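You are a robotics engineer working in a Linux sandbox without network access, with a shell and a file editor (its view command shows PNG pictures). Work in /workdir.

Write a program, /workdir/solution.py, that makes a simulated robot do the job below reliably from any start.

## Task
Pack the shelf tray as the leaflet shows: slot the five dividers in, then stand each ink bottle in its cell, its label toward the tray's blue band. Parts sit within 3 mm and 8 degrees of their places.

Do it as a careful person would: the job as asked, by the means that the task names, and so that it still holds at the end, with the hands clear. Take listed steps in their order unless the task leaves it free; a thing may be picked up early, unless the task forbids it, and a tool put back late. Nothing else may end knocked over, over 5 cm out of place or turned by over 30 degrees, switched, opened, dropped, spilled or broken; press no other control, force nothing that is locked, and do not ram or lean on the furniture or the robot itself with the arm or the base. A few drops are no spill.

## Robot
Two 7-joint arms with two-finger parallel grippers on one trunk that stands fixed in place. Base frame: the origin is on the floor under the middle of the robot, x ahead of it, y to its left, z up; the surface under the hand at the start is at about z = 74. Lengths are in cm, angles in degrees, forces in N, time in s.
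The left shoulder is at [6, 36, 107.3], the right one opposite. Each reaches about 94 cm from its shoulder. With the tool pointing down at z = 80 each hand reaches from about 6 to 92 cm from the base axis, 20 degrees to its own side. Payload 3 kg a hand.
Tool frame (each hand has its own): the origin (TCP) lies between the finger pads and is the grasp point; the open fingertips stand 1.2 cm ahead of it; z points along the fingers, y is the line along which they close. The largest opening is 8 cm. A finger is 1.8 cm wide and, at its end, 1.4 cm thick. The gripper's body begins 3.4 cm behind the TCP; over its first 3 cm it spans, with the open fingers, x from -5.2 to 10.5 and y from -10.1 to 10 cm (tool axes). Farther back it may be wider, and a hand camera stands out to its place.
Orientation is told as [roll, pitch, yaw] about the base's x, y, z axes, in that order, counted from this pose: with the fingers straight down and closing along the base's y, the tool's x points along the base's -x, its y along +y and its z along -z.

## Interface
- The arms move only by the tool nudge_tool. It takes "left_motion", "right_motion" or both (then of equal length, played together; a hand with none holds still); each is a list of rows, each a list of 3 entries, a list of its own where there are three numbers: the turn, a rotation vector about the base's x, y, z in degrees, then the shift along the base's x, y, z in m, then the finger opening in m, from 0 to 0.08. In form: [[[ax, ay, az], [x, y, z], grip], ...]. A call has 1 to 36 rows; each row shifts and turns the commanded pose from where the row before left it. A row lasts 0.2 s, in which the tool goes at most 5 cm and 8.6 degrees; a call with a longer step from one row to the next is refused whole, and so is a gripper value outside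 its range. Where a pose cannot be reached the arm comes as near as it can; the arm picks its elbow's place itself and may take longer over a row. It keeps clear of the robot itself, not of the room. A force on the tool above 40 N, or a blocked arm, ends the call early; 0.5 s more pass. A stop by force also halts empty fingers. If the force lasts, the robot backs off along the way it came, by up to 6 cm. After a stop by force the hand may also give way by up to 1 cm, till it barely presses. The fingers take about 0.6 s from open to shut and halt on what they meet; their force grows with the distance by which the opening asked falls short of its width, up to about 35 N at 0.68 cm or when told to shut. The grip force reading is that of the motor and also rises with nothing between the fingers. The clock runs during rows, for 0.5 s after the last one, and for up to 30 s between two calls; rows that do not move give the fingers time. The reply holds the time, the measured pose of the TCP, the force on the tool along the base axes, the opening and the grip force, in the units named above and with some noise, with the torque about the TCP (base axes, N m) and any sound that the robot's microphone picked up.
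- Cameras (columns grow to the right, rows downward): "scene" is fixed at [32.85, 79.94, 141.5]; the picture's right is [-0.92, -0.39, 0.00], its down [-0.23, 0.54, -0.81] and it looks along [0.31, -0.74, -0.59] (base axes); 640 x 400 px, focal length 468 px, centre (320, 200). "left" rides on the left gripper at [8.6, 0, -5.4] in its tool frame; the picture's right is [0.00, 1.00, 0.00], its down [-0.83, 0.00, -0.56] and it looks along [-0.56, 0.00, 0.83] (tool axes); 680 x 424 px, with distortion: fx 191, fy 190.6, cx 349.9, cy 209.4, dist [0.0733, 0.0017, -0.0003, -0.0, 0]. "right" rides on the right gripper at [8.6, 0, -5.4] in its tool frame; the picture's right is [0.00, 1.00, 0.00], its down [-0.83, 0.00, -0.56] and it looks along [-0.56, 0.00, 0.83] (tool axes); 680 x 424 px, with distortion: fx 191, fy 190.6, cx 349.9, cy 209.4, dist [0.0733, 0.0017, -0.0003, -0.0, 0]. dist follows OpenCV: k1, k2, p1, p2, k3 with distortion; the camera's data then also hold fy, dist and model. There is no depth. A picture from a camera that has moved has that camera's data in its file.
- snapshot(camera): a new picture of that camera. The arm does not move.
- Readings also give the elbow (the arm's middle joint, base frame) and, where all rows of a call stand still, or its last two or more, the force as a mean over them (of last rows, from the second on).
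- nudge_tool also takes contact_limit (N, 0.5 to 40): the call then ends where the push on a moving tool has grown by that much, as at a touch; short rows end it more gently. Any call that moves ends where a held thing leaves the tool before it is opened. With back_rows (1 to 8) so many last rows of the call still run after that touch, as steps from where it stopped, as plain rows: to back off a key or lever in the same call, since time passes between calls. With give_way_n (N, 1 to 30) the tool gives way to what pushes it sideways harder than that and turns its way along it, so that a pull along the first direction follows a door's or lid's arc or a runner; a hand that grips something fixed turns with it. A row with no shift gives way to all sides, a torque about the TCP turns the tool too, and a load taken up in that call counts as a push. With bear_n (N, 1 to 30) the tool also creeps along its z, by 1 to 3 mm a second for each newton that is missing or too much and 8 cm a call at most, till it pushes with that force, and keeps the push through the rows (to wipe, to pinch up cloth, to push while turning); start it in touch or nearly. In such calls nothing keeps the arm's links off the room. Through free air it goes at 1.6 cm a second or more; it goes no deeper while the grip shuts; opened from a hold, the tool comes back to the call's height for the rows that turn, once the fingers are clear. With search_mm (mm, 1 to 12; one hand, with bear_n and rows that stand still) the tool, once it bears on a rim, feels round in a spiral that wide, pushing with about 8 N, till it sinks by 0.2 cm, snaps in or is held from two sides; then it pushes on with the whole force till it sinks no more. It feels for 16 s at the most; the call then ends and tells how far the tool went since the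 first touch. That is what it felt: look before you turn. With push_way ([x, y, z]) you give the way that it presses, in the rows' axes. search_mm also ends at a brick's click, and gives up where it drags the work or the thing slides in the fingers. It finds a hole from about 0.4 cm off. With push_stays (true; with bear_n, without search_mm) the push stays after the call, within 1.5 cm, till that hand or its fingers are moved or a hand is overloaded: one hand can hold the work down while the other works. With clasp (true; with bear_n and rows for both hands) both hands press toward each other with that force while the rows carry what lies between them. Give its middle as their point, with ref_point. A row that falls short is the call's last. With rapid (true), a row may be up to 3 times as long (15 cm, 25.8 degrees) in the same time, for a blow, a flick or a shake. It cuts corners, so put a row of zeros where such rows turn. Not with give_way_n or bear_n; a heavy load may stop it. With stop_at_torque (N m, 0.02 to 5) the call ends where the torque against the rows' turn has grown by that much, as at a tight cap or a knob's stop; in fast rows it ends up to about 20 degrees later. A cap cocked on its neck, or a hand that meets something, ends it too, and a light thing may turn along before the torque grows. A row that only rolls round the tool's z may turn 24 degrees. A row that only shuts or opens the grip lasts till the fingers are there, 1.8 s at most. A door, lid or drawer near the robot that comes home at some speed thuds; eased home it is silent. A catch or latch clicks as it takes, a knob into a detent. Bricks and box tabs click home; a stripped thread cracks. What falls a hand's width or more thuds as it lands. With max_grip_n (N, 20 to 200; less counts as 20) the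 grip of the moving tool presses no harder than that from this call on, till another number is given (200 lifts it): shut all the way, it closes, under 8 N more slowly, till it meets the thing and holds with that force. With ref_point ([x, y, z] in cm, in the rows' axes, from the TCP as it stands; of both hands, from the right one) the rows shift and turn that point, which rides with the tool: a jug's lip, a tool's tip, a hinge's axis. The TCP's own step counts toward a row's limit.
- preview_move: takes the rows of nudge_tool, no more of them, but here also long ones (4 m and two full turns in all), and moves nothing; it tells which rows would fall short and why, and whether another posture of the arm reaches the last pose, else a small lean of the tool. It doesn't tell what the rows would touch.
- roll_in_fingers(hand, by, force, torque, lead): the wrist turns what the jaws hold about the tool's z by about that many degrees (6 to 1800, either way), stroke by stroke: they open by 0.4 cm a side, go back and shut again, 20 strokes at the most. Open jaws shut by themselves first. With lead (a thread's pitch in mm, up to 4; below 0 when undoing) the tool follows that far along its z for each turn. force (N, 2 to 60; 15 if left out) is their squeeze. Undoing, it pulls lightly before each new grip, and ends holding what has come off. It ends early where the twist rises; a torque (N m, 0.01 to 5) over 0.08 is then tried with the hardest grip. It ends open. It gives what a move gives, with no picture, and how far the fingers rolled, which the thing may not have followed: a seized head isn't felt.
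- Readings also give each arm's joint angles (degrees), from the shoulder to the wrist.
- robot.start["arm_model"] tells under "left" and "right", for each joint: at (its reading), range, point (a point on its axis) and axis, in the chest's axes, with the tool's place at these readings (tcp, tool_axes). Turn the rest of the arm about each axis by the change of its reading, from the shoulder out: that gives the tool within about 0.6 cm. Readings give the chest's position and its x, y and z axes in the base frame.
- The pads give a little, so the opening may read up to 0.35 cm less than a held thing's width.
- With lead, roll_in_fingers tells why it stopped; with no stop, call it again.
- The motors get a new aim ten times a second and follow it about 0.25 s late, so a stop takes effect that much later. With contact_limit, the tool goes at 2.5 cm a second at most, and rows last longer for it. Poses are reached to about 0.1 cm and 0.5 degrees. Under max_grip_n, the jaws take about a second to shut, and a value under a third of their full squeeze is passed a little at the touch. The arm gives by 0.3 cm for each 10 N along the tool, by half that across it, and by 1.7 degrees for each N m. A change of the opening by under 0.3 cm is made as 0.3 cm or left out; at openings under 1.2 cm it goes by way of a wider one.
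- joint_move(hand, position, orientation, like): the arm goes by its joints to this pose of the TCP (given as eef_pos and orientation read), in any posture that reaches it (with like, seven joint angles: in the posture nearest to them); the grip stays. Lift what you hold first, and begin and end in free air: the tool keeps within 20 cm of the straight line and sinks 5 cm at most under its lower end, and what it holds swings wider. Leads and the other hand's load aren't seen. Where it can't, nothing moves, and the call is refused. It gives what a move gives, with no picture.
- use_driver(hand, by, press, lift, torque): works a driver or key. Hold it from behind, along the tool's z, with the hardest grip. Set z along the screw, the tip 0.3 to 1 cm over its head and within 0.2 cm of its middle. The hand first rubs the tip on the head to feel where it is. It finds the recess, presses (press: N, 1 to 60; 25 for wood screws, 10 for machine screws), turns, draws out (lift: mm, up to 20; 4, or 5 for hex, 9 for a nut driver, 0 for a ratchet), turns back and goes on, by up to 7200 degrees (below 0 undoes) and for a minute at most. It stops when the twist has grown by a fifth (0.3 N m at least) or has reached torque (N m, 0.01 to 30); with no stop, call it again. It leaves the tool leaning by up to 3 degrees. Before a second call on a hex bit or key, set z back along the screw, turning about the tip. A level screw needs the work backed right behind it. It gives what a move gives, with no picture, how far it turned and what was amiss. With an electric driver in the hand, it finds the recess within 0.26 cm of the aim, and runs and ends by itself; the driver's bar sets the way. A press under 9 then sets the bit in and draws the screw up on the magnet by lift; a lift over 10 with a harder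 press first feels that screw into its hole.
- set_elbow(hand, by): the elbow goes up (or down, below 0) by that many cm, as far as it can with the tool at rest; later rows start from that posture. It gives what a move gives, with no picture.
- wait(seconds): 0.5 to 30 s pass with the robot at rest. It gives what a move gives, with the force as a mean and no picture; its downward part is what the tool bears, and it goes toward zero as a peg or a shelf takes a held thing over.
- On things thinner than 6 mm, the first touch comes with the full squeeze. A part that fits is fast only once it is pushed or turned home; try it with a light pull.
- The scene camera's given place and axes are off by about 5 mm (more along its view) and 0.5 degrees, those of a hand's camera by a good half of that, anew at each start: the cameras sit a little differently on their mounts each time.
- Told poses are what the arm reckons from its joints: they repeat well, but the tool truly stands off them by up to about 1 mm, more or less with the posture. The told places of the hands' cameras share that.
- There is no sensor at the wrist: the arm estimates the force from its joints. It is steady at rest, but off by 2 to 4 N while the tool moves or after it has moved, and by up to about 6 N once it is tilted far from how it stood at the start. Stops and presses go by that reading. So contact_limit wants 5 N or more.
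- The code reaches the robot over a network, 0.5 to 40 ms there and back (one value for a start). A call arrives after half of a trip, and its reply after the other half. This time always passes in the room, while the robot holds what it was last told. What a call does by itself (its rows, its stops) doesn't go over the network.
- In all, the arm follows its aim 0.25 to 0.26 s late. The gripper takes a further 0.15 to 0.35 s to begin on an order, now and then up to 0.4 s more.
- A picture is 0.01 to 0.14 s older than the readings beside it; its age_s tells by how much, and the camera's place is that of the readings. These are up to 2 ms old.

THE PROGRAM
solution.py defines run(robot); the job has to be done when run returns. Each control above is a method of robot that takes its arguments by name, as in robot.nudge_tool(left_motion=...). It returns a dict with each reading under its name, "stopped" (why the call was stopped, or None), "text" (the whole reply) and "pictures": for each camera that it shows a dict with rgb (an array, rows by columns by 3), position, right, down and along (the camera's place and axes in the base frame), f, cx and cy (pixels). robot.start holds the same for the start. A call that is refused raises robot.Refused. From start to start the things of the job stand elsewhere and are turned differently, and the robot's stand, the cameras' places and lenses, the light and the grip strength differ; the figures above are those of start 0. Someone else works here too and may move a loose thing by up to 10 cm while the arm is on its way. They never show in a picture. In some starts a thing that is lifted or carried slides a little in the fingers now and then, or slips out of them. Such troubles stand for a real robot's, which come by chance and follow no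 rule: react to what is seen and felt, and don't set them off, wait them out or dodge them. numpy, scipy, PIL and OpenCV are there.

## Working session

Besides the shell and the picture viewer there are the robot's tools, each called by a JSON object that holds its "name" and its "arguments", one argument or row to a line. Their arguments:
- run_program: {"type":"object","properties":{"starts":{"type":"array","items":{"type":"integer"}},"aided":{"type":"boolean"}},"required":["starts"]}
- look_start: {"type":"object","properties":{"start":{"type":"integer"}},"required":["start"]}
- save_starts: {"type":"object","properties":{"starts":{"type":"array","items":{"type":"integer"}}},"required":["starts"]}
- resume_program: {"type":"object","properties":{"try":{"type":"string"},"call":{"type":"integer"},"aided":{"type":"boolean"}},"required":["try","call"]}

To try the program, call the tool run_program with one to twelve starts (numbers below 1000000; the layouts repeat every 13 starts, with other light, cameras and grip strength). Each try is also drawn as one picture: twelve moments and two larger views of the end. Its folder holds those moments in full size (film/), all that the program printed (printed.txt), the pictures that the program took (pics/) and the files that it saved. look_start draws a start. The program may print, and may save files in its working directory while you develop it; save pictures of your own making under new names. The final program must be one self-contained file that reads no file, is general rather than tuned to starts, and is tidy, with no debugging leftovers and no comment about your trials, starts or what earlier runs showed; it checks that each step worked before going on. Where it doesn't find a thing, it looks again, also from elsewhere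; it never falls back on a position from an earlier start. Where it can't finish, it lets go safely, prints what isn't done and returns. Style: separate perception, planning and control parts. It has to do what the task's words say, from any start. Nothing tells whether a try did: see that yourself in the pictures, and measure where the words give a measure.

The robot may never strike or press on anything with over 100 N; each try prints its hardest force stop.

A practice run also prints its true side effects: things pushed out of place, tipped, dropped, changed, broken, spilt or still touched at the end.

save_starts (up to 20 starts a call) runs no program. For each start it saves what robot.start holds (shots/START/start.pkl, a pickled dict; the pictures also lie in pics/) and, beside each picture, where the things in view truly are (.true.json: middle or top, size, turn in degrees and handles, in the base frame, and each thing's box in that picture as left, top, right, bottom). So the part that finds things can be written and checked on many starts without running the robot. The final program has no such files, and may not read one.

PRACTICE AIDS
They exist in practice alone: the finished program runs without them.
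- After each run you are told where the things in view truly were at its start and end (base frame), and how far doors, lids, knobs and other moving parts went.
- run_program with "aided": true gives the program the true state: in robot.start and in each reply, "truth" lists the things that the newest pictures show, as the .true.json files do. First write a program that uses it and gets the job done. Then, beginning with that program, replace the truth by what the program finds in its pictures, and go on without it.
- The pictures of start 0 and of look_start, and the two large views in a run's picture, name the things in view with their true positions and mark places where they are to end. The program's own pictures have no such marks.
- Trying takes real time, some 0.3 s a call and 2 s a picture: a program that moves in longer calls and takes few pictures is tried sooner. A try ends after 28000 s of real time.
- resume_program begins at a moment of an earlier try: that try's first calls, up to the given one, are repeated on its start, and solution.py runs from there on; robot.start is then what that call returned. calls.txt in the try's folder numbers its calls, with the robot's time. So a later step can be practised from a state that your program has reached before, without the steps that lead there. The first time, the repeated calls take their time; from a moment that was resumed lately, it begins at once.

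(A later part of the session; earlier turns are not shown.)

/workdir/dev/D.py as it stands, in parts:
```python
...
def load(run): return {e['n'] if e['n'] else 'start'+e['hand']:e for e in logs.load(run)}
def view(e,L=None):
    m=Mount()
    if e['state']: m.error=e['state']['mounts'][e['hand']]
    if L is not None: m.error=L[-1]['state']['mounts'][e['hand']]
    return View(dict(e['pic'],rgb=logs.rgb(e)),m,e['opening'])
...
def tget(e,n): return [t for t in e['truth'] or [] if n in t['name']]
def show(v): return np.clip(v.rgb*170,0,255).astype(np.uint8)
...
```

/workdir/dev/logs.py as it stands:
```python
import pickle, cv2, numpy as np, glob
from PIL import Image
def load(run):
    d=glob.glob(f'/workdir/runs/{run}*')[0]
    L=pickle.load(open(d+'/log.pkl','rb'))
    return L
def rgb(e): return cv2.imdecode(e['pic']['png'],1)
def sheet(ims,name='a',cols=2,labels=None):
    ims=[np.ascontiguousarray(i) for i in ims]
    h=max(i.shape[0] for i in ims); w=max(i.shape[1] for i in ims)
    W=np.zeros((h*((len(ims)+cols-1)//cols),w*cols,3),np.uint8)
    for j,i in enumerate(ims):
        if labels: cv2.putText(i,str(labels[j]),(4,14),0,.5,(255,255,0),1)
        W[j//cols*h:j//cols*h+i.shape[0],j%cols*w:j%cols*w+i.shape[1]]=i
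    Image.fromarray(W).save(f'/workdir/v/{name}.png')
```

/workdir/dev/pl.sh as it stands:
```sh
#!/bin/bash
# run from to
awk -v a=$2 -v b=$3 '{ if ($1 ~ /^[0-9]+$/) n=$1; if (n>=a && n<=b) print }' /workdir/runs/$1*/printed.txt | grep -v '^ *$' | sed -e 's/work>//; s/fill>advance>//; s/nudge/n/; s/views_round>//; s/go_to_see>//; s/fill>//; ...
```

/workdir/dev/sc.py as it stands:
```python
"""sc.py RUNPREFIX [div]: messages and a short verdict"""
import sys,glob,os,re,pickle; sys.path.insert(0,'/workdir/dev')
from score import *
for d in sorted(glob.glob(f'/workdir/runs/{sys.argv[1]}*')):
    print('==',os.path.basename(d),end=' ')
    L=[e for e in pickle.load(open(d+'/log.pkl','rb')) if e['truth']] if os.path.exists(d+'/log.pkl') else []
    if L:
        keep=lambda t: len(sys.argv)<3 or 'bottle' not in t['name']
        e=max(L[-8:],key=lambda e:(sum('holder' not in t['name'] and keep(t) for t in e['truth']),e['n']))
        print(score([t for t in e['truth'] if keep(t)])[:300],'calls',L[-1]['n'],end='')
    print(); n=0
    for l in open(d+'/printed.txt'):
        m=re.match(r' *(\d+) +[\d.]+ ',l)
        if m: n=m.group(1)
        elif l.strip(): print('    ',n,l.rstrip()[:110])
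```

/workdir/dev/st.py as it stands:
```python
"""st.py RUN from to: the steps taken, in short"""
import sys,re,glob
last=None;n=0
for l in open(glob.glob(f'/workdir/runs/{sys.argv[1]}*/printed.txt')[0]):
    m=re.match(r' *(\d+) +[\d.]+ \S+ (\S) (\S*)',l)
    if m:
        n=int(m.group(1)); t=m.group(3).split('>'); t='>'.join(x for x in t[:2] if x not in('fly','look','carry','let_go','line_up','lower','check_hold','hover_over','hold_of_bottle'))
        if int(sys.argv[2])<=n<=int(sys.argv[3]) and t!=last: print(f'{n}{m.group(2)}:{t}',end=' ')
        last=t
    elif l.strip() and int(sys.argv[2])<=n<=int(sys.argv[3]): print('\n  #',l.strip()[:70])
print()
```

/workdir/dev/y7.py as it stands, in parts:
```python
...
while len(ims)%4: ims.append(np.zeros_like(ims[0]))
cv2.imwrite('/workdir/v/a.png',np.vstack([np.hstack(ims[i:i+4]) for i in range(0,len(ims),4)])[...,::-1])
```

{"name": "run_program", "arguments": {
  "starts": [7,1],
  "aided": true
}}

```text
start 7: the program ran to its end; ended at 286 s after 147 calls; force stops 0; side effects: none; picture: runs/021_start7/film.png
truly, at the start (base frame, cm): shelf tray middle [60.8, 5.1, 76.0], turned -85.0 degrees; long divider middle [63.7, 42.7, 76.6], turned -59.0 degrees; short divider middle [51.7, 44.2, 76.6], turned 31.0 degrees; short divider middle [54.6, 39.5, 76.6], turned 31.0 degrees; short divider middle [57.4, 34.8, 76.6], turned 31.0 degrees; short divider middle [60.3, 30.1, 76.6], turned 31.0 degrees; red ink bottle middle [73.8, -15.8, 77.9], turned 15.0 degrees; red ink bottle middle [79.9, 4.6, 77.9], turned -111.0 degrees; orange ink bottle middle [49.3, 5.3, 77.9], turned -156.0 degrees; orange ink bottle middle [45.7, -7.0, 77.9], turned 161.0 degrees; green ink bottle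 middle [61.0, -14.3, 77.9], turned 164.0 degrees; green ink bottle middle [62.0, -21.5, 77.9], turned -70.0 degrees; blue ink bottle middle [80.4, -24.2, 77.9], turned 93.0 degrees; blue ink bottle middle [47.8, -41.7, 77.9], turned -59.0 degrees; purple ink bottle middle [80.9, -40.2, 77.9], turned -32.0 degrees; purple ink bottle middle [72.7, -24.1, 77.9], turned 55.0 degrees
truly, at the end (base frame, cm): shelf tray middle [60.8, 5.1, 76.0], turned -85.0 degrees; long divider middle [63.7, 42.7, 76.6], turned -59.0 degrees; short divider middle [51.7, 44.2, 76.6], turned 31.0 degrees; short divider middle [54.6, 39.5, 76.6], turned 31.0 degrees; short divider middle [57.4, 34.8, 76.6], turned 31.0 degrees; short divider middle [60.3, 30.1, 76.6], turned 31.0 degrees; red ink bottle middle [73.8, -15.8, 77.9], turned 15.0 degrees; red ink bottle middle [79.9, 4.6, 77.9], turned -111.0 degrees; orange ink bottle middle [43.9, 0.0, 76.2], turned 90.0 degrees; orange ink bottle middle [45.9, -26.0, 77.9], turned -135.0 degrees; green ink bottle middle [46.0, -12.1, 77.9], turned 179.0 degrees; green ink bottle middle [62.0, -21.5, 77.9], turned -70.0 degrees; blue ink bottle middle [80.4, -24.2, 77.9], turned 93.0 degrees; blue ink bottle middle [47.8, -41.7, 77.9], turned -59.0 degrees; purple ink bottle middle [80.9, -40.2, 77.9], turned -32.0 degrees; purple ink bottle middle [72.7, -24.1, 77.9], turned 55.0 degrees

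start 1: the program ran to its end; ended at 273 s after 137 calls; force stops 0; side effects: none; picture: runs/021_start1/film.png
truly, at the start (base frame, cm): shelf tray middle [68.1, 4.5, 76.0], turned -171.0 degrees; long divider middle [72.6, 26.7, 76.6], turned -113.0 degrees; short divider middle [66.8, 37.3, 76.6], turned -23.0 degrees; short divider middle [64.7, 32.3, 76.6], turned -23.0 degrees; short divider middle [62.5, 27.2, 76.6], turned -23.0 degrees; short divider middle [60.4, 22.1, 76.6], turned -23.0 degrees; red ink bottle middle [82.0, -21.1, 77.9], turned 5.0 degrees; red ink bottle middle [69.2, -38.8, 77.9], turned 120.0 degrees; orange ink bottle middle [55.7, -23.2, 77.9], turned -92.0 degrees; orange ink bottle middle [67.5, -18.4, 77.9], turned -103.0 degrees; green ink bottle middle [40.9, -18.1, 77.9], turned 19.0 degrees; green ink bottle middle [50.1, -51.3, 77.9], turned 56.0 degrees; blue ink bottle middle [54.1, -13.4, 77.9], turned -177.0 degrees; blue ink bottle middle [78.1, -10.0, 77.9], turned 154.0 degrees; purple ink bottle middle [58.2, -49.6, 77.9], turned 95.0 degrees; purple ink bottle middle [93.4, -32.3, 77.9], turned -62.0 degrees
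truly, at the end (base frame, cm): shelf tray middle [68.1, 4.5, 76.0], turned -171.0 degrees; long divider middle [72.6, 26.7, 76.6], turned -113.0 degrees; short divider middle [66.8, 37.3, 76.6], turned -23.0 degrees; short divider middle [64.7, 32.3, 76.6], turned -23.0 degrees; short divider middle [62.5, 27.2, 76.6], turned -23.0 degrees; short divider middle [60.4, 22.1, 76.6], turned -23.0 degrees; red ink bottle middle [82.0, -21.1, 77.9], turned 5.0 degrees; red ink bottle middle [69.2, -38.8, 77.9], turned 120.0 degrees; orange ink bottle middle [55.7, -23.2, 77.9], turned -92.0 degrees; orange ink bottle middle [67.5, -18.4, 77.9], turned -103.0 degrees; green ink bottle middle [44.0, -0.3, 77.9], turned 91.0 degrees; green ink bottle middle [44.0, -22.0, 77.9], turned -45.0 degrees; blue ink bottle middle [54.1, -13.4, 77.9], turned -177.0 degrees; blue ink bottle middle [78.1, -10.0, 77.9], turned 154.0 degrees; purple ink bottle middle [58.2, -49.6, 77.9], turned 95.0 degrees; purple ink bottle middle [93.4, -32.3, 77.9], turned -62.0 degrees
```

```bash
cd /workdir; python dev/sc.py 021 | cut -c1-140; python dev/st.py 021_start7 0 200
```

```text
== 021_start1 8/15 worst 50.07 cm 176 deg BAD [('long divider', [-7.92, -21.22], 76.6, 58.0, 0), ('short divider', [-3.85, -32.6], 76.6, 58.
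     36 LAY green bottle 0 90 [45.9  2.6 76.2]
     59 FOUND False [43.9  5.8 76.2] [ 1.    0.01 -0.02]
     71 SHIFT True
     71 NOW False [44.1  0.  76.1] [1.   0.   0.04]
     85 STAND True
     85 NOW False [44.  -0.3 77.9] [0. 0. 1.]
     85 LAY green bottle 45 -60 [ 42.  -28.6  76.9]
     107 FOUND False [ 44.  -32.   76.9] [-0.71  0.71 -0.  ]
     120 SHIFT True
     120 NOW False [ 44. -22.  77.] [-0.71  0.7   0.  ]
     135 STAND True
     135 NOW False [ 44.1 -22.   77.9] [0. 0. 1.]
     135 LAY blue bottle 90 30 None
     135 LAY orange bottle 45 120 None
     137 Not done: the long divider at [0.0, 0.0] in the tray; the short divider at [-7.5, 0.0] in the tray; the short 
     137 cpu 42
== 021_start7 8/15 worst 43.02 cm 178 deg BAD [('long divider', [-37.2, 6.17], 76.6, 26.0, 0), ('short divider', [-39.74, -5.66], 76.6, 26.0
     37 LAY orange bottle 0 90 [ 46.  -29.9  76.2]
     61 FOUND False [ 45.9 -26.   76.2] [ 0.    1.   -0.01]
     73 SHIFT True
     73 NOW False [ 46.  -26.   76.1] [ 0.    1.   -0.03]
     87 STAND True
     87 NOW False [ 46.  -26.   77.9] [0. 0. 1.]
     87 LAY blue bottle 45 -60 None
     87 LAY orange bottle 90 30 [40.1  0.  76.2]
     107 FOUND False [42.3  0.1 77.9] [0. 0. 1.]
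     107 SHIFT False
     107 NOW False [42.3  0.1 77.9] [0. 0. 1.]
     113 Setback: the fingers did not get the orange bottle.
     117 NOW True [42.4  0.1 77.9] [0. 0. 1.]
     117 LAY green bottle 45 120 [47.4 20.  76.9]
     124 Setback: the fingers did not get the green bottle.
     132 FOUND False [ 61.1 -14.4  77.9] [0. 0. 1.]
     132 SHIFT False
     132 NOW False [ 61.1 -14.4  77.9] [0. 0. 1.]
     145 STAND True
     145 NOW False [ 46.  -12.1  77.9] [0. 0. 1.]
     147 Not done: the long divider at [0.0, 0.0] in the tray; the short divider at [-7.5, 0.0] in the tray; the short 
     147 cpu 39
1r:survey 2l:survey>sweep 17r:survey>find_tray 31l:survey>find_rack 35l:survey>find_band 
  # LAY orange bottle 0 90 [ 46.  -29.9  76.2]
38l:take 46r:stand 53r:locate>search_round 
  # FOUND False [ 45.9 -26.   76.2] [ 0.    1.   -0.01]
62r:move_away>take 67r:move_away>stand 
  # SHIFT True

  # NOW False [ 46.  -26.   76.1] [ 0.    1.   -0.03]
74r:move_away>take 81l:move_away>stand 
  # STAND True

  # NOW False [ 46.  -26.   77.9] [0. 0. 1.]

  # LAY blue bottle 45 -60 None

  # LAY orange bottle 90 30 [40.1  0.  76.2]
88l:take 94l:stand 103l:locate>search_round 
  # FOUND False [42.3  0.1 77.9] [0. 0. 1.]

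  # SHIFT False

  # NOW False [42.3  0.1 77.9] [0. 0. 1.]
108l:move_away>take 
  # Setback: the fingers did not get the orange bottle.
114l:empty_hand 117l: 
  # NOW True [42.4  0.1 77.9] [0. 0. 1.]

  # LAY green bottle 45 120 [47.4 20.  76.9]
118l:take 
  # Setback: the fingers did not get the green bottle.
125r:empty_hand 128r: 129r:locate>search_round 
  # FOUND False [ 61.1 -14.4  77.9] [0. 0. 1.]

  # SHIFT False

  # NOW False [ 61.1 -14.4  77.9] [0. 0. 1.]
133r:move_away>take 139r:move_away>stand 
  # STAND True

  # NOW False [ 46.  -12.1  77.9] [0. 0. 1.]
146r:finish 
  # Not done: the long divider at [0.0, 0.0] in the tray; the short divide

  # cpu 39
```

```bash
cd /workdir/dev; ./pl.sh 021_start7 88 128; cat > z9.py <<'E'
from D import *
L=load('021_start7')
for n in range(94,126):
    e=L[n]
    if e['truth']: print(n,[(t['name'][:3],t['centre'],t.get('yaw'),t.get('tilt')) for t in tget(e,'orange')+tget(e,'green')])
E
python z9.py; cat ../src/8_job.py
```

```text
  88  188.1 n l take>hover_over>fly n22 p[49.29,5.4,89.45] o[-0.2,60.1,-67.2] F[-0.8,0.6,-2.9] g5.0 j[52,46,-11] 
  89  188.1 snap l take>hover_over>look
  90  189.6 n l take n4 p[49.31,5.3,83.89] o[-0.1,60.1,-65.9] F[-0.6,1.4,-3.8] g5.0 j[51,52,-10] 
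  91  191.6 n l take n7 p[49.29,5.31,81.48] o[-0.1,60.1,-65.9] F[-1.3,-0.4,-2.2] g5.0 j[51,55,-10] 
  92  193.2 n l take n1 p[49.29,5.31,81.48] o[-0.2,60.1,-66.0] F[-1.2,-0.4,-2.2] g2.7 j[51,55,-10] 
  93  193.2 snap l take>hold_of_bottle
  94  199.5 n l stand>carry n28 p[47.55,-0.02,77.92] o[-0.7,-29.6,-179.7] F[0.6,-0.2,-1.6] g2.7 j[10,44,28] 
  95  199.5 snap l stand>check_hold>look
  96  200.8 n l stand>check_hold n3 p[47.59,-0.07,79.38] o[-0.7,-29.6,-179.7] F[0.2,-0.2,-2.3] g2.7 j[9,42,29] 
  97  200.8 snap l stand>check_hold>look
  98  202.8 n l stand>line_up n6 p[47.6,0.03,77.93] o[3.0,-30.9,178.4] F[-0.2,-0.5,-1.6] g2.7 j[8,44,30] 
  99  204.5 n l stand>lower n6 p[47.6,0.0,76.23] o[2.9,-31.0,178.5] F[0.0,-1.7,1.2] g2.7 j[8,47,29] 
 100  205.6 n l stand>let_go n1 p[47.58,0.02,76.15] o[3.1,-30.6,178.4] F[-0.4,-1.3,-0.1] g3.6 j[8,46,29] 
 101  207.1 n l stand>let_go n5 p[47.57,0.03,84.19] o[3.1,-30.5,178.4] F[0.1,0.2,1.2] g3.6 j[5,37,33] 
 102  207.1 snap l stand>look
 103  210.0 n l locate>search_round>fly n10 p[47.66,1.23,89.26] o[0.2,-0.2,-160.0] F[0.0,-0.7,-1.2] g3.6 j[14,16,26] 
 104  210.9 set_e l locate>search_round>fly n0 p[47.66,1.22,89.25] o[0.2,-0.3,-160.0] F[0.0,-0.7,-1.1] g3.6 j[14,16,26] 
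 105  210.9 snap l locate>search_round>look
 106  216.6 n l locate>search_round>fly n23 p[40.36,-0.07,89.26] o[0.0,0.2,0.0] F[0.5,-0.1,0.4] g3.6 j[37,9,9] 
 107  216.6 snap l locate>search_round>look
FOUND False [42.3  0.1 77.9] [0. 0. 1.]
SHIFT False
NOW False [42.3  0.1 77.9] [0. 0. 1.]
 108  220.9 n l move_away>take>hover_over>fly n14 p[42.2,0.11,89.37] o[-0.1,0.0,-87.3] F[0.8,0.0,-1.3] g5.02 j[26,10,18] 
 109  220.9 snap l move_away>take>hover_over>look
 110  222.6 n l move_away>take n4 p[42.33,0.11,83.8] o[-0.1,0.1,-89.1] F[-0.2,-0.7,-0.4] g5.02 j[28,18,16] 
 111  224.6 n l move_away>take n7 p[42.34,0.07,81.37] o[-0.1,0.0,-89.1] F[-0.4,-0.6,-0.5] g5.02 j[31,22,13] 
 112  226.1 n l move_away>take n1 p[42.33,0.07,81.37] o[-0.1,0.1,-89.1] F[-0.4,-0.7,-0.6] g0.0 j[31,22,13] 
 113  226.1 snap l move_away>take>hold_of_bottle
Setback: the fingers did not get the orange bottle.
 114  227.3 n l empty_hand>let_go n1 p[42.33,0.07,81.37] o[-0.1,0.1,-89.1] F[-0.4,-0.6,-0.5] g1.5 j[31,22,13] 
 115  228.8 n l empty_hand>let_go n5 p[42.3,0.06,89.34] o[-0.1,0.1,-89.1] F[-0.3,0.4,-1.3] g1.5 j[28,11,16] 
 117  230.8 snap l look
NOW True [42.4  0.1 77.9] [0. 0. 1.]
LAY green bottle 45 120 [47.4 20.  76.9]
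 118  235.8 n l take>hover_over>use>fly n20 p[60.08,55.06,100.95] o[0.2,-0.1,0.0] F[0.0,-0.1,-0.6] g1.5 j[-6,8,-14] 
 119  241.3 n r take>hover_over>fly n23 p[61.12,-14.27,89.64] o[0.0,-39.8,118.6] F[4.7,-1.5,1.3] g4.98 j[-9,30,23] 
 120  241.3 snap r take>hover_over>look
 121  242.8 n r take n4 p[61.04,-14.3,84.01] o[0.4,-40.2,119.7] F[3.0,-0.1,2.6] g4.98 j[-8,37,22] 
 122  244.8 n r take n7 p[61.04,-14.29,81.67] o[0.0,-39.8,120.0] F[3.8,0.5,2.4] g4.98 j[-8,39,22] 
 123  246.6 n r take n1 p[61.04,-14.3,81.66] o[0.0,-39.8,120.0] F[3.6,0.3,2.6] g2.7 j[-8,39,22] 
 124  246.6 snap r take>hold_of_bottle
Setback: the fingers did not get the green bottle.
 125  247.8 n r empty_hand>let_go n1 p[61.04,-14.3,81.66] o[0.0,-39.8,120.0] F[3.6,0.4,2.6] g4.22 j[-8,39,22] 
 126  249.3 n r empty_hand>let_go n5 p[61.03,-14.27,89.64] o[0.0,-39.8,120.0] F[2.9,-0.7,0.6] g4.22 j[-10,30,24] 
 128  251.3 snap r look
94 [('ora', [43.9, 0.0, 77.9], 90.0, 90), ('ora', [45.9, -26.0, 77.9], -135.0, 0), ('gre', [61.0, -14.3, 77.9], 164.0, 0), ('gre', [62.0, -21.5, 77.9], -70.0, 0)]
95 [('ora', [43.9, 0.0, 77.9], 90.0, 90), ('ora', [45.9, -26.0, 77.9], -135.0, 0), ('gre', [61.0, -14.3, 77.9], 164.0, 0), ('gre', [62.0, -21.5, 77.9], -70.0, 0)]
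96 [('ora', [44.0, -0.1, 79.3], 90.0, 90), ('ora', [45.9, -26.0, 77.9], -135.0, 0), ('gre', [61.0, -14.3, 77.9], 164.0, 0), ('gre', [62.0, -21.5, 77.9], -70.0, 0)]
97 [('ora', [44.0, -0.1, 79.3], 90.0, 90), ('ora', [45.9, -26.0, 77.9], -135.0, 0), ('gre', [61.0, -14.3, 77.9], 164.0, 0), ('gre', [62.0, -21.5, 77.9], -70.0, 0)]
98 [('ora', [44.0, 0.0, 78.0], 90.0, 91), ('ora', [45.9, -26.0, 77.9], -135.0, 0), ('gre', [61.0, -14.3, 77.9], 164.0, 0), ('gre', [62.0, -21.5, 77.9], -70.0, 0)]
99 [('ora', [44.0, 0.0, 76.3], 90.0, 91), ('ora', [45.9, -26.0, 77.9], -135.0, 0), ('gre', [61.0, -14.3, 77.9], 164.0, 0), ('gre', [62.0, -21.5, 77.9], -70.0, 0)]
100 [('ora', [43.9, 0.0, 76.2], 90.0, 90), ('ora', [45.9, -26.0, 77.9], -135.0, 0), ('gre', [61.0, -14.3, 77.9], 164.0, 0), ('gre', [62.0, -21.5, 77.9], -70.0, 0)]
101 [('ora', [43.9, 0.0, 76.2], 90.0, 90), ('ora', [45.9, -26.0, 77.9], -135.0, 0), ('gre', [61.0, -14.3, 77.9], 164.0, 0), ('gre', [62.0, -21.5, 77.9], -70.0, 0)]
102 [('ora', [43.9, 0.0, 76.2], 90.0, 90), ('ora', [45.9, -26.0, 77.9], -135.0, 0), ('gre', [61.0, -14.3, 77.9], 164.0, 0), ('gre', [62.0, -21.5, 77.9], -70.0, 0)]
103 [('ora', [43.9, 0.0, 76.2], 90.0, 90), ('ora', [45.9, -26.0, 77.9], -135.0, 0), ('gre', [61.0, -14.3, 77.9], 164.0, 0), ('gre', [62.0, -21.5, 77.9], -70.0, 0)]
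104 [('ora', [43.9, 0.0, 76.2], 90.0, 90), ('ora', [45.9, -26.0, 77.9], -135.0, 0), ('gre', [61.0, -14.3, 77.9], 164.0, 0), ('gre', [62.0, -21.5, 77.9], -70.0, 0)]
105 [('ora', [43.9, 0.0, 76.2], 90.0, 90), ('ora', [45.9, -26.0, 77.9], -135.0, 0), ('gre', [61.0, -14.3, 77.9], 164.0, 0), ('gre', [62.0, -21.5, 77.9], -70.0, 0)]
106 [('ora', [43.9, 0.0, 76.2], 90.0, 90), ('ora', [45.9, -26.0, 77.9], -135.0, 0), ('gre', [61.0, -14.3, 77.9], 164.0, 0), ('gre', [62.0, -21.5, 77.9], -70.0, 0)]
107 [('ora', [43.9, 0.0, 76.2], 90.0, 90), ('ora', [45.9, -26.0, 77.9], -135.0, 0), ('gre', [61.0, -14.3, 77.9], 164.0, 0), ('gre', [62.0, -21.5, 77.9], -70.0, 0)]
108 [('ora', [43.9, 0.0, 76.2], 90.0, 90), ('ora', [45.9, -26.0, 77.9], -135.0, 0), ('gre', [61.0, -14.3, 77.9], 164.0, 0), ('gre', [62.0, -21.5, 77.9], -70.0, 0)]
109 [('ora', [43.9, 0.0, 76.2], 90.0, 90), ('ora', [45.9, -26.0, 77.9], -135.0, 0), ('gre', [61.0, -14.3, 77.9], 164.0, 0), ('gre', [62.0, -21.5, 77.9], -70.0, 0)]
110 [('ora', [43.9, 0.0, 76.2], 90.0, 90), ('ora', [45.9, -26.0, 77.9], -135.0, 0), ('gre', [61.0, -14.3, 77.9], 164.0, 0), ('gre', [62.0, -21.5, 77.9], -70.0, 0)]
111 [('ora', [43.9, 0.0, 76.2], 90.0, 90), ('ora', [45.9, -26.0, 77.9], -135.0, 0), ('gre', [61.0, -14.3, 77.9], 164.0, 0), ('gre', [62.0, -21.5, 77.9], -70.0, 0)]
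112 [('ora', [43.9, 0.0, 76.2], 90.0, 90), ('ora', [45.9, -26.0, 77.9], -135.0, 0), ('gre', [61.0, -14.3, 77.9], 164.0, 0), ('gre', [62.0, -21.5, 77.9], -70.0, 0)]
113 [('ora', [43.9, 0.0, 76.2], 90.0, 90), ('ora', [45.9, -26.0, 77.9], -135.0, 0), ('gre', [61.0, -14.3, 77.9], 164.0, 0), ('gre', [62.0, -21.5, 77.9], -70.0, 0)]
114 [('ora', [43.9, 0.0, 76.2], 90.0, 90), ('ora', [45.9, -26.0, 77.9], -135.0, 0), ('gre', [61.0, -14.3, 77.9], 164.0, 0), ('gre', [62.0, -21.5, 77.9], -70.0, 0)]
115 [('ora', [43.9, 0.0, 76.2], 90.0, 90), ('ora', [45.9, -26.0, 77.9], -135.0, 0), ('gre', [61.0, -14.3, 77.9], 164.0, 0), ('gre', [62.0, -21.5, 77.9], -70.0, 0)]
116 [('ora', [43.9, 0.0, 76.2], 90.0, 90), ('ora', [45.9, -26.0, 77.9], -135.0, 0), ('gre', [61.0, -14.3, 77.9], 164.0, 0), ('gre', [62.0, -21.5, 77.9], -70.0, 0)]
117 [('ora', [43.9, 0.0, 76.2], 90.0, 90), ('ora', [45.9, -26.0, 77.9], -135.0, 0), ('gre', [61.0, -14.3, 77.9], 164.0, 0), ('gre', [62.0, -21.5, 77.9], -70.0, 0)]
118 [('ora', [43.9, 0.0, 76.2], 90.0, 90), ('ora', [45.9, -26.0, 77.9], -135.0, 0), ('gre', [61.0, -14.3, 77.9], 164.0, 0), ('gre', [62.0, -21.5, 77.9], -70.0, 0)]
119 [('ora', [43.9, 0.0, 76.2], 90.0, 90), ('ora', [45.9, -26.0, 77.9], -135.0, 0), ('gre', [61.0, -14.3, 77.9], 164.0, 0), ('gre', [62.0, -21.5, 77.9], -70.0, 0)]
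120 [('ora', [43.9, 0.0, 76.2], 90.0, 90), ('ora', [45.9, -26.0, 77.9], -135.0, 0), ('gre', [61.0, -14.3, 77.9], 164.0, 0), ('gre', [62.0, -21.5, 77.9], -70.0, 0)]
121 [('ora', [43.9, 0.0, 76.2], 90.0, 90), ('ora', [45.9, -26.0, 77.9], -135.0, 0), ('gre', [61.0, -14.3, 77.9], 164.0, 0), ('gre', [62.0, -21.5, 77.9], -70.0, 0)]
122 [('ora', [43.9, 0.0, 76.2], 90.0, 90), ('ora', [45.9, -26.0, 77.9], -135.0, 0), ('gre', [61.0, -14.3, 77.9], 164.0, 0), ('gre', [62.0, -21.5, 77.9], -70.0, 0)]
123 [('ora', [43.9, 0.0, 76.2], 90.0, 90), ('ora', [45.9, -26.0, 77.9], -135.0, 0), ('gre', [61.0, -14.3, 77.9], 164.0, 0), ('gre', [62.0, -21.5, 77.9], -70.0, 0)]
124 [('ora', [43.9, 0.0, 76.2], 90.0, 90), ('ora', [45.9, -26.0, 77.9], -135.0, 0), ('gre', [61.0, -14.3, 77.9], 164.0, 0), ('gre', [62.0, -21.5, 77.9], -70.0, 0)]
125 [('ora', [43.9, 0.0, 76.2], 90.0, 90), ('ora', [45.9, -26.0, 77.9], -135.0, 0), ('gre', [61.0, -14.3, 77.9], 164.0, 0), ('gre', [62.0, -21.5, 77.9], -70.0, 0)]


# ======================================================================================
# The job: moving about and looking
# ======================================================================================

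PARKED = {hand: tool_frame([60, 55 * SIDE[hand], 101], 0) for hand in HANDS}
HOME = {hand: tool_frame([60, 22 * SIDE[hand], 106], 0) for hand in HANDS}
SURVEY = {"left": [tool_frame([47, 16, 98], -15, -10), tool_frame([75, 8, 98], -45), tool_frame([70, 36, 97], 0)],
          "right": [tool_frame([45, -28, 98], 0, -10), tool_frame([70, -46, 98], 40), tool_frame([75, -20, 98], -10),
                    tool_frame([58, 2, 98], -40)]}


class GiveUp(Exception):
    """There is no way to do a step."""


class Scout:
    """Moves the empty hands about, one at a time, and finds out where things are."""

    def __init__(self, robot):
        self.robot = robot
        self.arms = {hand: Arm(robot, hand) for hand in HANDS}
        self.arm = self.arms["left"]
        self.world = World()

    def other(self, arm):
        return self.arms["right" if arm.hand == "left" else "left"]

    def obstacles(self, arm, *but):
        """Everything that an arm has to keep clear of, the other hand included."""
        other = Block(frame(*self.other(arm).pose[:2, 3], TABLE_Z + 30), (12, 12, 30), 6)
        return self.world.blocks(*but, solid_tray=True) + [other]

    def hand_costs(self):
        return {hand: 0.6 * (hand != self.arm.hand) for hand in HANDS}

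    def use(self, hand):
        """Makes a hand the working one, after parking the other."""
        arm = self.arms[hand]
        if gap(self.other(arm).pose, PARKED[self.other(arm).hand])[0] > 2:
            self.fly(self.other(arm), PARKED[self.other(arm).hand])
        self.arm = arm
        return arm

    def fly(self, arm, pose, floor=BOTTLE_HEIGHT + 2):
        """Takes an empty hand to a pose, above the bottles all the way; by way of a fresh posture if need be."""
        relief = Relief(self.obstacles(arm), floor, 2.5, 2.0)
        for afresh in (False, True) if abs(arm.joints[2]) < 80 else (True,):
            if afresh:
                with contextlib.suppress(FellShort):
                    arm.glide(raised(arm.aim, max(0.0, HOME[arm.hand][2, 3] - arm.aim[2, 3])))
                arm.swing_to(HOME[arm.hand])
            found = route(arm.hand, arm.aim, pose, hand_points(arm.grip), relief, 0.35, 0.0)
            if found:
                with contextlib.suppress(FellShort):
                    arm.glide(*legs(arm.aim, found[0], pose), step=4.7)
                    arm.raise_elbow()
                    return
        raise Setback(f"there is no way for the {arm.hand} hand")

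    def look(self):
        """A picture from the working hand, with the world brought up to date from it."""
        view = self.arm.picture()
        self.world.track_tray(view)
        self.world.track_bottles(view)
        return view

    def go_to_see(self, target, distances, merit, floor=BOTTLE_HEIGHT + 2, least=-np.inf):
        """Takes a camera to where it looks at a point and merit(eye) is high; tells whether there is such a place."""
        options = []
        for hand, arm in self.arms.items():
            for pose in viewpoints(hand, target, distances, self.world.blocks(), floor):
                travel = np.dot(gap(arm.pose, pose), (0.002, 0.0004)) + 0.15 * (arm is not self.arm)
                gain = merit(apply(pose, CAMERA_MOUNT[:3, 3]))
                if gain > least:
                    options.append((gain - travel - 0.05 * effort(hand, pose), hand, pose))
        if options:
            _, hand, pose = max(options, key=lambda option: option[0])
            self.fly(self.use(hand), pose, floor)
        return bool(options)

    def views_round(self, target, count, distances=(20, 26), floor=BOTTLE_HEIGHT + 2):
        """Pictures of a point from as different sides as there are, one after another."""
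        ways = []

        def merit(eye):
            way = (eye - target) / np.linalg.norm(eye - target)
            return min([np.linalg.norm(way - other) for other in ways], default=1.0) - 2 * abs(way[2] - 0.85)

        for _ in range(count):
            if not self.go_to_see(target, distances, merit, floor):
                return
            view = self.look()
            ways.append((view.eye - target) / np.linalg.norm(view.eye - target))
            yield view

    def sweep(self):
        """Pictures of the whole table."""
        views = []
        for hand in sorted(HANDS, key=lambda hand: hand != self.arm.hand):
            for pose in SURVEY[hand]:
                self.fly(self.use(hand), pose, floor=20)
                views.append(self.arm.picture())
        return views

    def tray_views(self, hand, tray):
        """Three close pictures of the tray, with the hand turned between them."""
        way = np.append(tray[:2, 3] - SHOULDER[hand][:2], 0)
        views = []
        for yaw in (-85, 0, 85):
            pose = tool_frame(tray[:3, 3] + [0, 0, 14.5], np.degrees(np.arctan2(way[1], way[0])) + yaw)
            while strain(hand, pose)[0] > FULL_REACH - 1 or clearance(apply(pose, hand_points(8)), self.world.fixed) < 3:
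                pose[:3, 3] -= way / np.linalg.norm(way)
            self.fly(self.use(hand), pose)
            views.append(self.arm.picture())
        return views

    def survey(self):
        """Finds the tray, sets the cameras right by it, and finds everything else."""
        world = self.world
        views = [View(self.robot.start["pictures"][hand], arm.mount, arm.opening) for hand, arm in self.arms.items()]
        self.fly(self.arms["right"], PARKED["right"], floor=20)
        for _ in range(4):
            views += self.sweep()
            if self.find_tray(views):
                break
            views = []
        else:
            raise GiveUp("the tray was not found")
        world.fixed = leaflet_blocks(views, world.tray)
        self.find_rack(views)
        for view in views:
            world.track_bottles(view)
        for part in world.parts:
            part.faces = np.zeros(4)
            for view in views if part.is_bottle else ():
                if bottle_filling(view, part.kind, part.pose, world.screens(part))[1] > 0.6:
                    world.weigh_label(part, view)
        self.find_band(views)

    def find_tray(self, views):
        """Finds the tray but for a half turn, and each camera's mount. Adds its pictures to the views."""
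        guesses = tray_guesses(views)
        for guess in guesses:
            self.world.fixed = leaflet_blocks(views, guess)
            tray = self.calibrate_at(self.arm.hand, guess, views)
            if tray is not None:
                tray = self.calibrate_at(self.other(self.arm).hand, tray, views)
                if tray is not None:
                    self.world.move_tray(tray)
                return tray is not None
        return False

    def calibrate_at(self, hand, guess, views):
        """Sets a hand's camera right by the tray, and returns the tray's pose; None if it isn't near the guess."""
        close = self.tray_views(hand, guess)
        fit = calibrate(close, fit_tray(close, [guess, *tray_guesses(close)]).pose, rim_strips())
        if fit.share < 0.4 or not all(fit_strips([view], fit.pose, rim_strips(), (), (0.3,)).share > 0.3 for view in close):
            self.arm.mount.error = np.eye(4)
            return None
        views += close
        return fit.pose

    def find_rack(self, views):
        world = self.world
        brown = table_map(views, RACK_THICKNESS, brownness)
        for guess in rack_guesses(brown):
            close = []
            for view in self.views_round(guess[:3, 3] + [0, 0, 4], 3, (17, 20)):
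                close.append(view)
                fit = fit_rack(close, guess)
                if fit.share > 0.65 and fit.count >= 16:
                    world.rack = fit.pose
                    world.fixed += carton_blocks(brown, fit.pose)
                    world.parts += [Part("short" if k else "long", fit.pose @ slot) for k, slot in enumerate(RACK_SLOTS)]
                    return
        raise GiveUp("the dividers were not found")

    def find_band(self, views):
        """Turns the tray's frame so that the blue band is on its -y wall."""
        world = self.world
        screens = [block for part in world.parts for block in part.blocks()]
        likely = -1 if sum(band_evidence(view, world.tray, screens) for view in views) > 0 else 1
        evidence = 0.0
        for side in (likely, -likely, likely, -likely):
            if abs(evidence) > 0.3:
                break
            self.go_to_see(world.tray[:3, 3], (22, 27), lambda eye: side * apply(inverse(world.tray), eye)[1] / 20)
            view = self.look()
            if self.refind_tray():
                evidence += band_evidence(view, world.tray, screens)
        if abs(evidence) < 0.15:
            raise GiveUp("the tray's blue band was not found")
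        world.move_tray(world.tray @ frame(yaw=180 * (evidence < 0)))

    def refind_tray(self, pictures=None):
        """Looks in one picture after another for the tray, if it has moved; tells whether its place is known."""
        world, views = self.world, []
        if not world.tray_missing:
            return True
        for view in pictures or self.views_round(world.tray[:3, 3], 4, (26, 30), floor=13):
            views.append(view)
            if not world.tray_missing:
                break
            fit = fit_tray(views, [world.tray] + [turned_like(pose, world.tray) for pose in tray_guesses(views)])
            if fit.share > 0.5 and fit.count >= 8:
                world.move_tray(fit.pose)
                break
        return not world.tray_missing

    def look_everywhere(self):
        views = self.sweep()
        for view in views:
            self.world.track_bottles(view)
        return views

    def read_label(self, part):
        """Looks at a bottle from further sides until it is known where its label is."""
        world = self.world

        def merit(eye):
            gain = 0.0
            for k in np.flatnonzero(part.faces > -0.3):
                face = part.pose @ frame(yaw=90 * k)
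                middle = apply(face, [[0, -BOTTLE_HALF, 3.3]])
                slant = -face[:3, 1] @ (eye - middle[0]) / np.linalg.norm(eye - middle)
                gain += ramp(slant, 0.2, 0.55) * all(block.entry(eye, middle)[0] >= 1 for block in world.screens(part))
            return gain * all(np.linalg.norm(eye - other) > 5 for other in part.eyes)

        while not part.is_labelled and len(part.eyes) < 4:
            if not self.go_to_see(apply(part.pose, [0, 0, 4]), (18, 24), merit, least=0.2):
                return
            eye = self.look().eye
            part.eyes.append(eye)
            if part.missing:
                raise Setback(f"the {part.name} is not where it was")

    def search_round(self, part, spot):
        """Looks for a missing part from several sides of a spot. Returns further spots that seem worth a look."""
        world, views = self.world, []
        for view in self.views_round(spot, 4, (22, 26) if part.is_bottle else (18, 22), floor=13 if part.is_bottle else 11):
            if not part.missing:
                return []
            views.append(view)
        if not views or not self.refind_tray():
            return []
        world.track_rack(views)
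        clues = world.clues(part, views)
        found = world.find_bottle(part, clues) if part.is_bottle else world.find_divider(part, clues, spot)
        return [] if found else world.leads(part, clues, 1)

    def locate(self, part):
        """Looks for a missing part round the place where it was last, then all over the table."""
        for spot in self.search_round(part, np.append(part.middle[:2], TABLE_Z + 2.5)):
            self.search_round(part, spot)
        if part.missing:
            for spot in self.world.leads(part, self.world.clues(part, self.look_everywhere()), 3):
                if part.missing:
                    self.search_round(part, spot)
        if part.missing:
            part.failures += 1
            raise Setback(f"the {part.name} was not found")
```

```bash
cd /workdir/dev; ./pl.sh 020_start11 158 172; ./pl.sh 020_start7 376 386; grep -c "did not get" ../runs/01[4-9]*/printed.txt | grep -v ":0"; cat > z9.py <<'E'
from D import *
ims=[]
for run,n in (('021_start7',107),('021_start7',109),('021_start7',124),('020_start11',165),('020_start7',382),('021_start7',105)):
    L=load(run); im=show(view(L[n])).copy(); cv2.putText(im,run+' '+str(n),(5,20),0,0.7,(255,255,0),2); ims.append(im)
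cv2.imwrite('/workdir/v/a.png',np.vstack([np.hstack(ims[i:i+2]) for i in range(0,len(ims),2)])[...,::-1])
E
python z9.py
```

```text
 158  294.6 n r read_label>fly n11 p[68.28,-19.58,89.96] o[0.0,-20.1,60.1] F[1.3,0.8,2.3] g3.65 j[7,25,7] 
 159  294.6 snap r read_label>look
 160  298.1 n r take>hover_over>fly n10 p[73.03,-11.41,89.4] o[0.1,0.1,109.4] F[-0.3,-1.7,1.0] g5.06 j[16,40,5] 
 161  298.1 snap r take>hover_over>look
 162  299.8 n r take n4 p[73.11,-11.39,83.73] o[0.1,0.1,109.4] F[-0.4,-0.6,1.5] g5.06 j[18,46,3] 
 163  301.7 n r take n7 p[73.12,-11.39,81.39] o[0.0,0.1,109.4] F[1.3,-0.7,2.5] g5.06 j[18,48,3] 
 164  303.1 n r take n1 p[73.12,-11.39,81.4] o[0.0,0.1,109.4] F[1.3,-0.7,2.6] g0.0 j[18,48,3] 
 165  303.1 snap r take>hold_of_bottle
Setback: the fingers did not get the orange bottle.
 166  304.2 n r empty_hand>let_go n1 p[73.12,-11.39,81.4] o[0.0,0.1,109.4] F[1.3,-0.7,2.5] g1.5 j[18,48,3] 
 167  305.7 n r empty_hand>let_go n5 p[73.07,-11.41,89.33] o[0.0,0.1,109.4] F[-0.6,0.1,0.1] g1.5 j[17,40,4] 
 169  307.8 snap r look
 170  314.1 n r read_label>fly n20 p[66.77,-1.68,89.96] o[-0.3,-20.0,-20.0] F[0.6,-0.2,1.6] g1.5 j[63,39,-35] 
 171  315.4 set_e r read_label>fly n0 p[66.79,-1.75,90.0] o[-0.3,-20.1,-20.0] F[-0.2,0.9,1.8] g1.5 j[44,33,-14] 
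 172  315.4 snap r read_label>look
 376  679.4 snap l look
 377  682.6 n l take>hover_over>fly n11 p[43.88,-0.12,89.33] o[0.3,0.0,-90.3] F[2.4,0.2,1.1] g5.02 j[36,12,8] 
 378  682.6 snap l take>hover_over>look
 379  684.2 n l take n4 p[43.93,-0.08,83.72] o[0.2,0.1,-89.9] F[2.3,-0.4,0.4] g5.02 j[39,19,5] 
 380  686.1 n l take n7 p[43.96,-0.11,81.33] o[0.2,0.1,-89.9] F[0.8,0.9,0.3] g5.02 j[39,23,4] 
 381  687.2 n l take n1 p[43.96,-0.11,81.34] o[0.2,0.1,-89.9] F[0.7,0.9,0.3] g0.0 j[39,23,4] 
 382  687.2 snap l take>hold_of_bottle
Setback: the fingers did not get the blue bottle.
 383  688.2 n l empty_hand>let_go n1 p[43.96,-0.11,81.34] o[0.2,0.1,-89.9] F[0.7,0.9,0.4] g1.5 j[39,23,4] 
 384  689.7 n l empty_hand>let_go n5 p[43.91,-0.08,89.28] o[-0.1,0.1,-90.0] F[0.4,0.1,1.2] g1.5 j[37,12,6] 
 386  691.7 snap l look
../runs/014_start1/printed.txt:1
../runs/015_start3/printed.txt:1
../runs/019_start4/printed.txt:1
```

View /workdir/v/a.png

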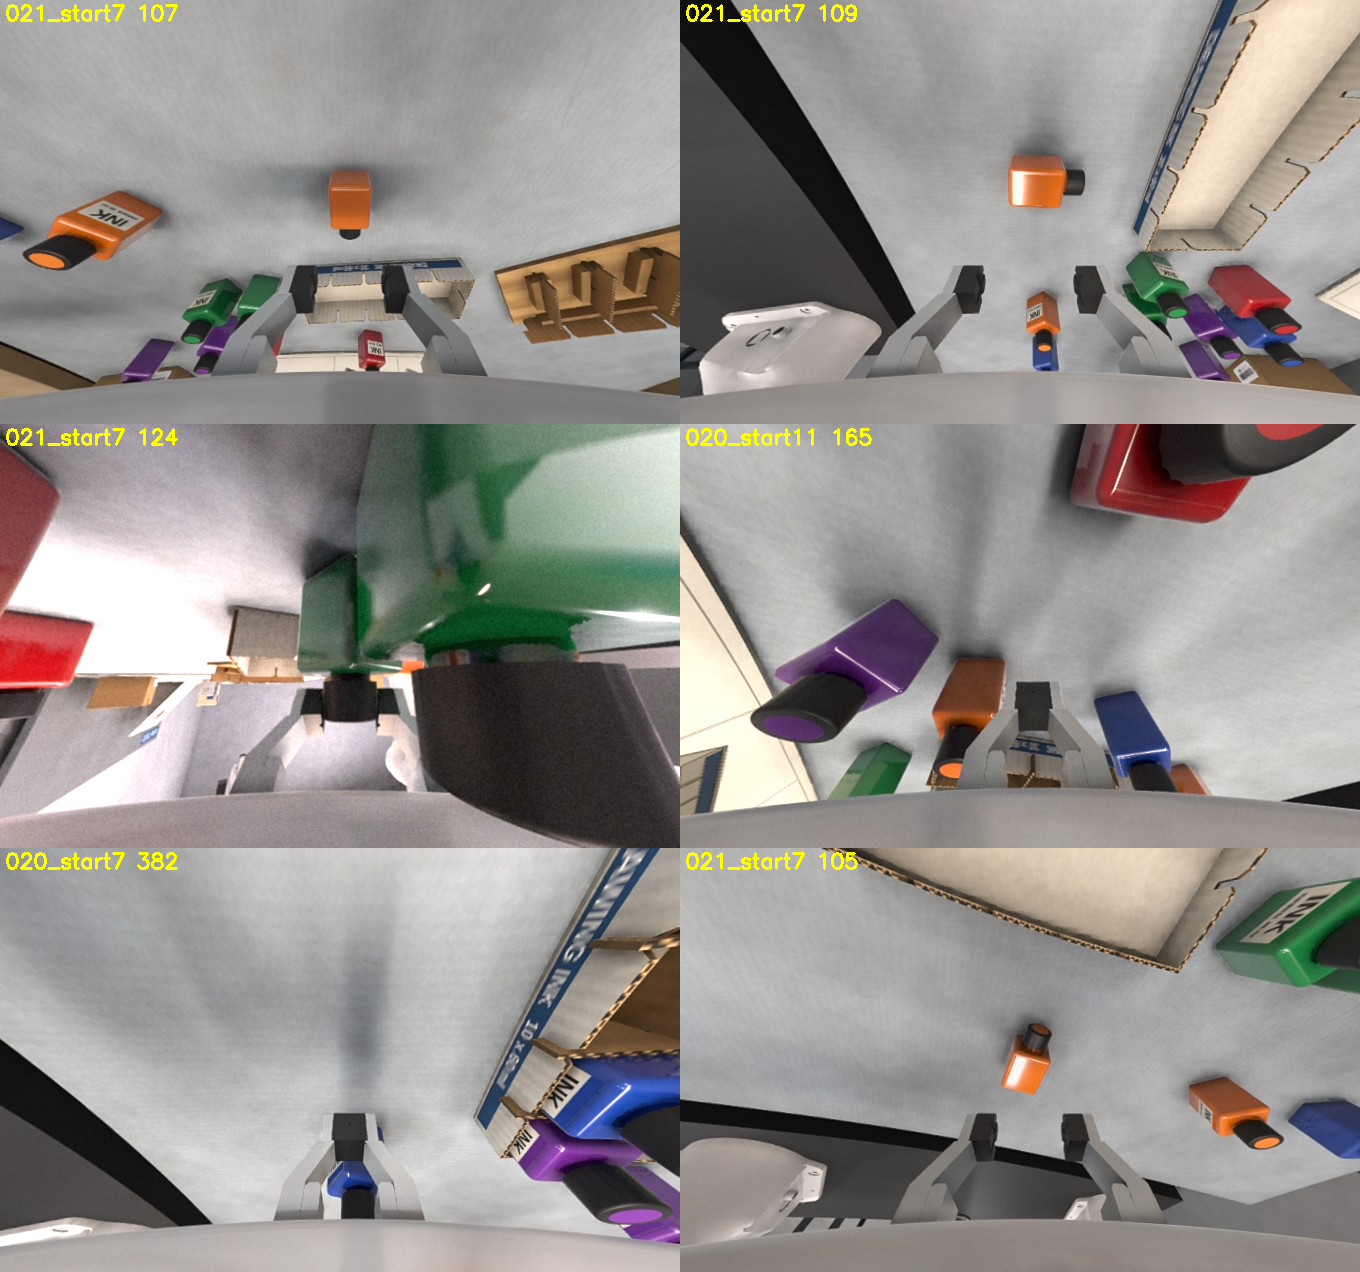

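```bash
cd /workdir/dev; cat ../src/1_view.py | sed -n 1,140p; ls ../runs | tr '\n' ' '
```

```text
# ======================================================================================
# Perception: pictures
# ======================================================================================

CAMERA_MOUNT = rigid([8.6, 0.0, -5.4], turn([0, -34.208, 0]) @ turn([0, 0, 90]))
LAST_CLEAR_ROW = 362        # below it a hand's camera sees the gripper's body
# Each colour's hue, half its range, and the least saturation that sets it apart from grey and card.
HUES = {"red": (355.0, 12.0, 0.12), "orange": (19.0, 7.0, 0.22), "green": (138.0, 25.0, 0.06),
        "blue": (229.0, 10.0, 0.06), "purple": (280.0, 20.0, 0.06), "brown": (33.0, 10.0, 0.2)}


@dataclass
class Block:
    """A box with rounded upright edges; half is measured to the outside."""
    pose: np.ndarray
    half: tuple
    radius: float = 0.0

    def entry(self, starts, ends):
        """The share of each straight way at which it enters the block; 1 or more if it doesn't."""
        back = inverse(self.pose)
        starts = apply(back, starts)
        way = apply(back, ends) - starts
        way = np.where(np.abs(way) < 1e-9, 1e-9, way)
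        a, b = (-np.array(self.half) - starts) / way, (np.array(self.half) - starts) / way
        enter, leave = np.minimum(a, b).max(-1), np.maximum(a, b).min(-1)
        return np.where((enter < leave) & (leave > 0), enter, 1.0)

    def surface(self, step):
        """Points all over its faces."""
        points = grid(*(span(-half, half, step) for half in self.half))
        points = points[np.isclose(np.abs(points), self.half).any(1)]
        core = np.clip(points[:, :2], self.radius - np.array(self.half[:2]), np.array(self.half[:2]) - self.radius)
        out = points[:, :2] - core
        points[:, :2] = core + out * np.minimum(1, self.radius / (np.linalg.norm(out, axis=1, keepdims=True) + 1e-9))
        return apply(self.pose, points)

    def distance(self, points):
        q = np.abs(apply(inverse(self.pose), points)) - self.half
        side = q[..., :2] + self.radius
        flat = np.linalg.norm(np.maximum(side, 0), axis=-1) + np.minimum(side.max(-1), 0) - self.radius
        both = np.stack([flat, q[..., 2]], -1)
        return np.linalg.norm(np.maximum(both, 0), axis=-1) + np.minimum(both.max(-1), 0)


def finger_blocks(tool, opening):
    blocks = []
    for side in (-1, 1):
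        blocks.append(Block(tool @ frame(0, side * (opening / 2 + 0.7), 0.1), (1.05, 0.85, 1.25)))
        blocks.append(Block(tool @ frame(0, side * (opening / 2 + 1.6), -2.3), (1.25, 1.3, 1.3)))
    return blocks


class Mount:
    """How far a hand's camera truly sits from where it is told to be."""

    def __init__(self):
        self.error = np.eye(4)


class View:
    """One picture of a hand's camera, balanced so that the table top is neutral and of brightness 1."""

    def __init__(self, picture, mount, opening):
        u, _, v = np.linalg.svd(np.array([picture[k] for k in ("right", "down", "along")], float).T)
        self.told = rigid(picture["position"], u @ v)
        self.tool = self.told @ inverse(CAMERA_MOUNT)
        self.mount, self.opening = mount, opening
        self.focal = np.array([picture["f"], picture.get("fy", picture["f"])], float)
        self.centre = np.array([picture["cx"], picture["cy"]], float)
        self.lens = np.array(picture.get("dist", np.zeros(5)), float)
        self.rgb = self._balanced(np.asarray(picture["rgb"], np.float32))
        self.fingers = finger_blocks(self.tool, opening)

    @staticmethod
    def _balanced(rgb):
        pixels = rgb[:LAST_CLEAR_ROW:4, ::4].reshape(-1, 3) + 1
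        light = pixels.mean(1)
        grey = (np.ptp(pixels, axis=1) < 0.3 * light) & (light > 0.3 * np.percentile(light, 90))
        pixels = pixels[grey] if grey.sum() > 100 else pixels
        warmth = pixels[:, 0] / pixels[:, 2]
        return rgb / np.median(pixels[warmth <= np.percentile(warmth, 60)], axis=0)

    def from_tool(self):
        """The same picture with the tool's frame in place of the base frame."""
        view = copy.copy(self)
        view.told, view.tool, view.fingers = CAMERA_MOUNT, np.eye(4), finger_blocks(np.eye(4), self.opening)
        return view

    @property
    def pose(self):
        return self.told @ self.mount.error

    @property
    def eye(self):
        return self.pose[:3, 3]

    def project(self, points):
        q = apply(inverse(self.pose), points)
        depth = np.maximum(q[..., 2], 1e-3 + 0.2 * np.hypot(q[..., 0], q[..., 1]))
        x, y = q[..., 0] / depth, q[..., 1] / depth
        k1, k2, p1, p2, k3 = self.lens
        r = x * x + y * y
        grow = 1 + r * (k1 + r * (k2 + r * k3))
        bent = (x * grow + 2 * p1 * x * y + p2 * (r + 2 * x * x), y * grow + p1 * (r + 2 * y * y) + 2 * p2 * x * y)
        return np.stack(bent, -1) * self.focal + self.centre

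    def rays(self, pixels):
        """Unit vectors from the eye through a list of pixels."""
        matrix = np.array([[self.focal[0], 0, self.centre[0]], [0, self.focal[1], self.centre[1]], [0, 0, 1]])
        flat = cv2.undistortPoints(np.reshape(pixels, (-1, 1, 2)).astype(float), matrix, self.lens)[:, 0]
        rays = np.column_stack([flat, np.ones(len(flat))]) @ self.pose[:3, :3].T
        return rays / np.linalg.norm(rays, axis=1, keepdims=True)

    def inside(self, pixels, margin=3):
        u, v = pixels[..., 0], pixels[..., 1]
        return (u > margin) & (u < self.rgb.shape[1] - 1 - margin) & (v > margin) & (v < LAST_CLEAR_ROW)

    def sees(self, points, blocks=()):
        seen = self.inside(self.project(points))
        for block in [*self.fingers, *blocks]:
            seen &= block.entry(self.eye, points) >= 1
        return seen

    def sample(self, pixels, image=None):
        """Values of the picture, or of a map made from it, at an array of pixels."""
        image = self.rgb if image is None else image
        flat = pixels.reshape(-1, 2).astype(np.float32)
        padded = np.resize(flat, (-(-len(flat) // 256), 256, 2))
        values = cv2.remap(image, padded, None, cv2.INTER_LINEAR, borderMode=cv2.BORDER_REPLICATE)
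        return values.reshape(-1, *image.shape[2:])[:len(flat)].reshape(pixels.shape[:-1] + image.shape[2:])

    def colours(self, points):
        return self.sample(self.project(points))


def hue_of(rgb):
    """Hue in degrees and saturation of an array of colours."""
    hsv = cv2.cvtColor(np.ascontiguousarray(rgb, np.float32).reshape(1, -1, 3), cv2.COLOR_RGB2HSV)
002_start10 003_start0 004_start0 005_start0 006_start12 006_start3 006_start4 006_start8 007_start0 007_start2 008_start0 008_start1 008_start2 008_start5 009_start10 009_start11 009_start12 009_start3 009_start4 009_start6 009_start7 009_start8 009_start9 010_start13 010_start14 010_start15 010_start16 010_start17 010_start19 010_start20 010_start22 011_start34 012_start34 013_start0 014_start0 014_start1 014_start2 015_start10 015_start3 015_start4 015_start5 016_start100 016_start101 016_start102 016_start103 016_start104 016_start105 017_start106 017_start107 017_start108 017_start109 017_start110 017_start111 017_start112 017_start113 017_start114 017_start115 017_start116 017_start117 018_start0 018_start1 018_start2 018_start5 019_start3 019_start4 019_start6 019_start7 019_start8 019_start9 020_start10 020_start11 020_start12 020_start7 021_start1 021_start7 
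```

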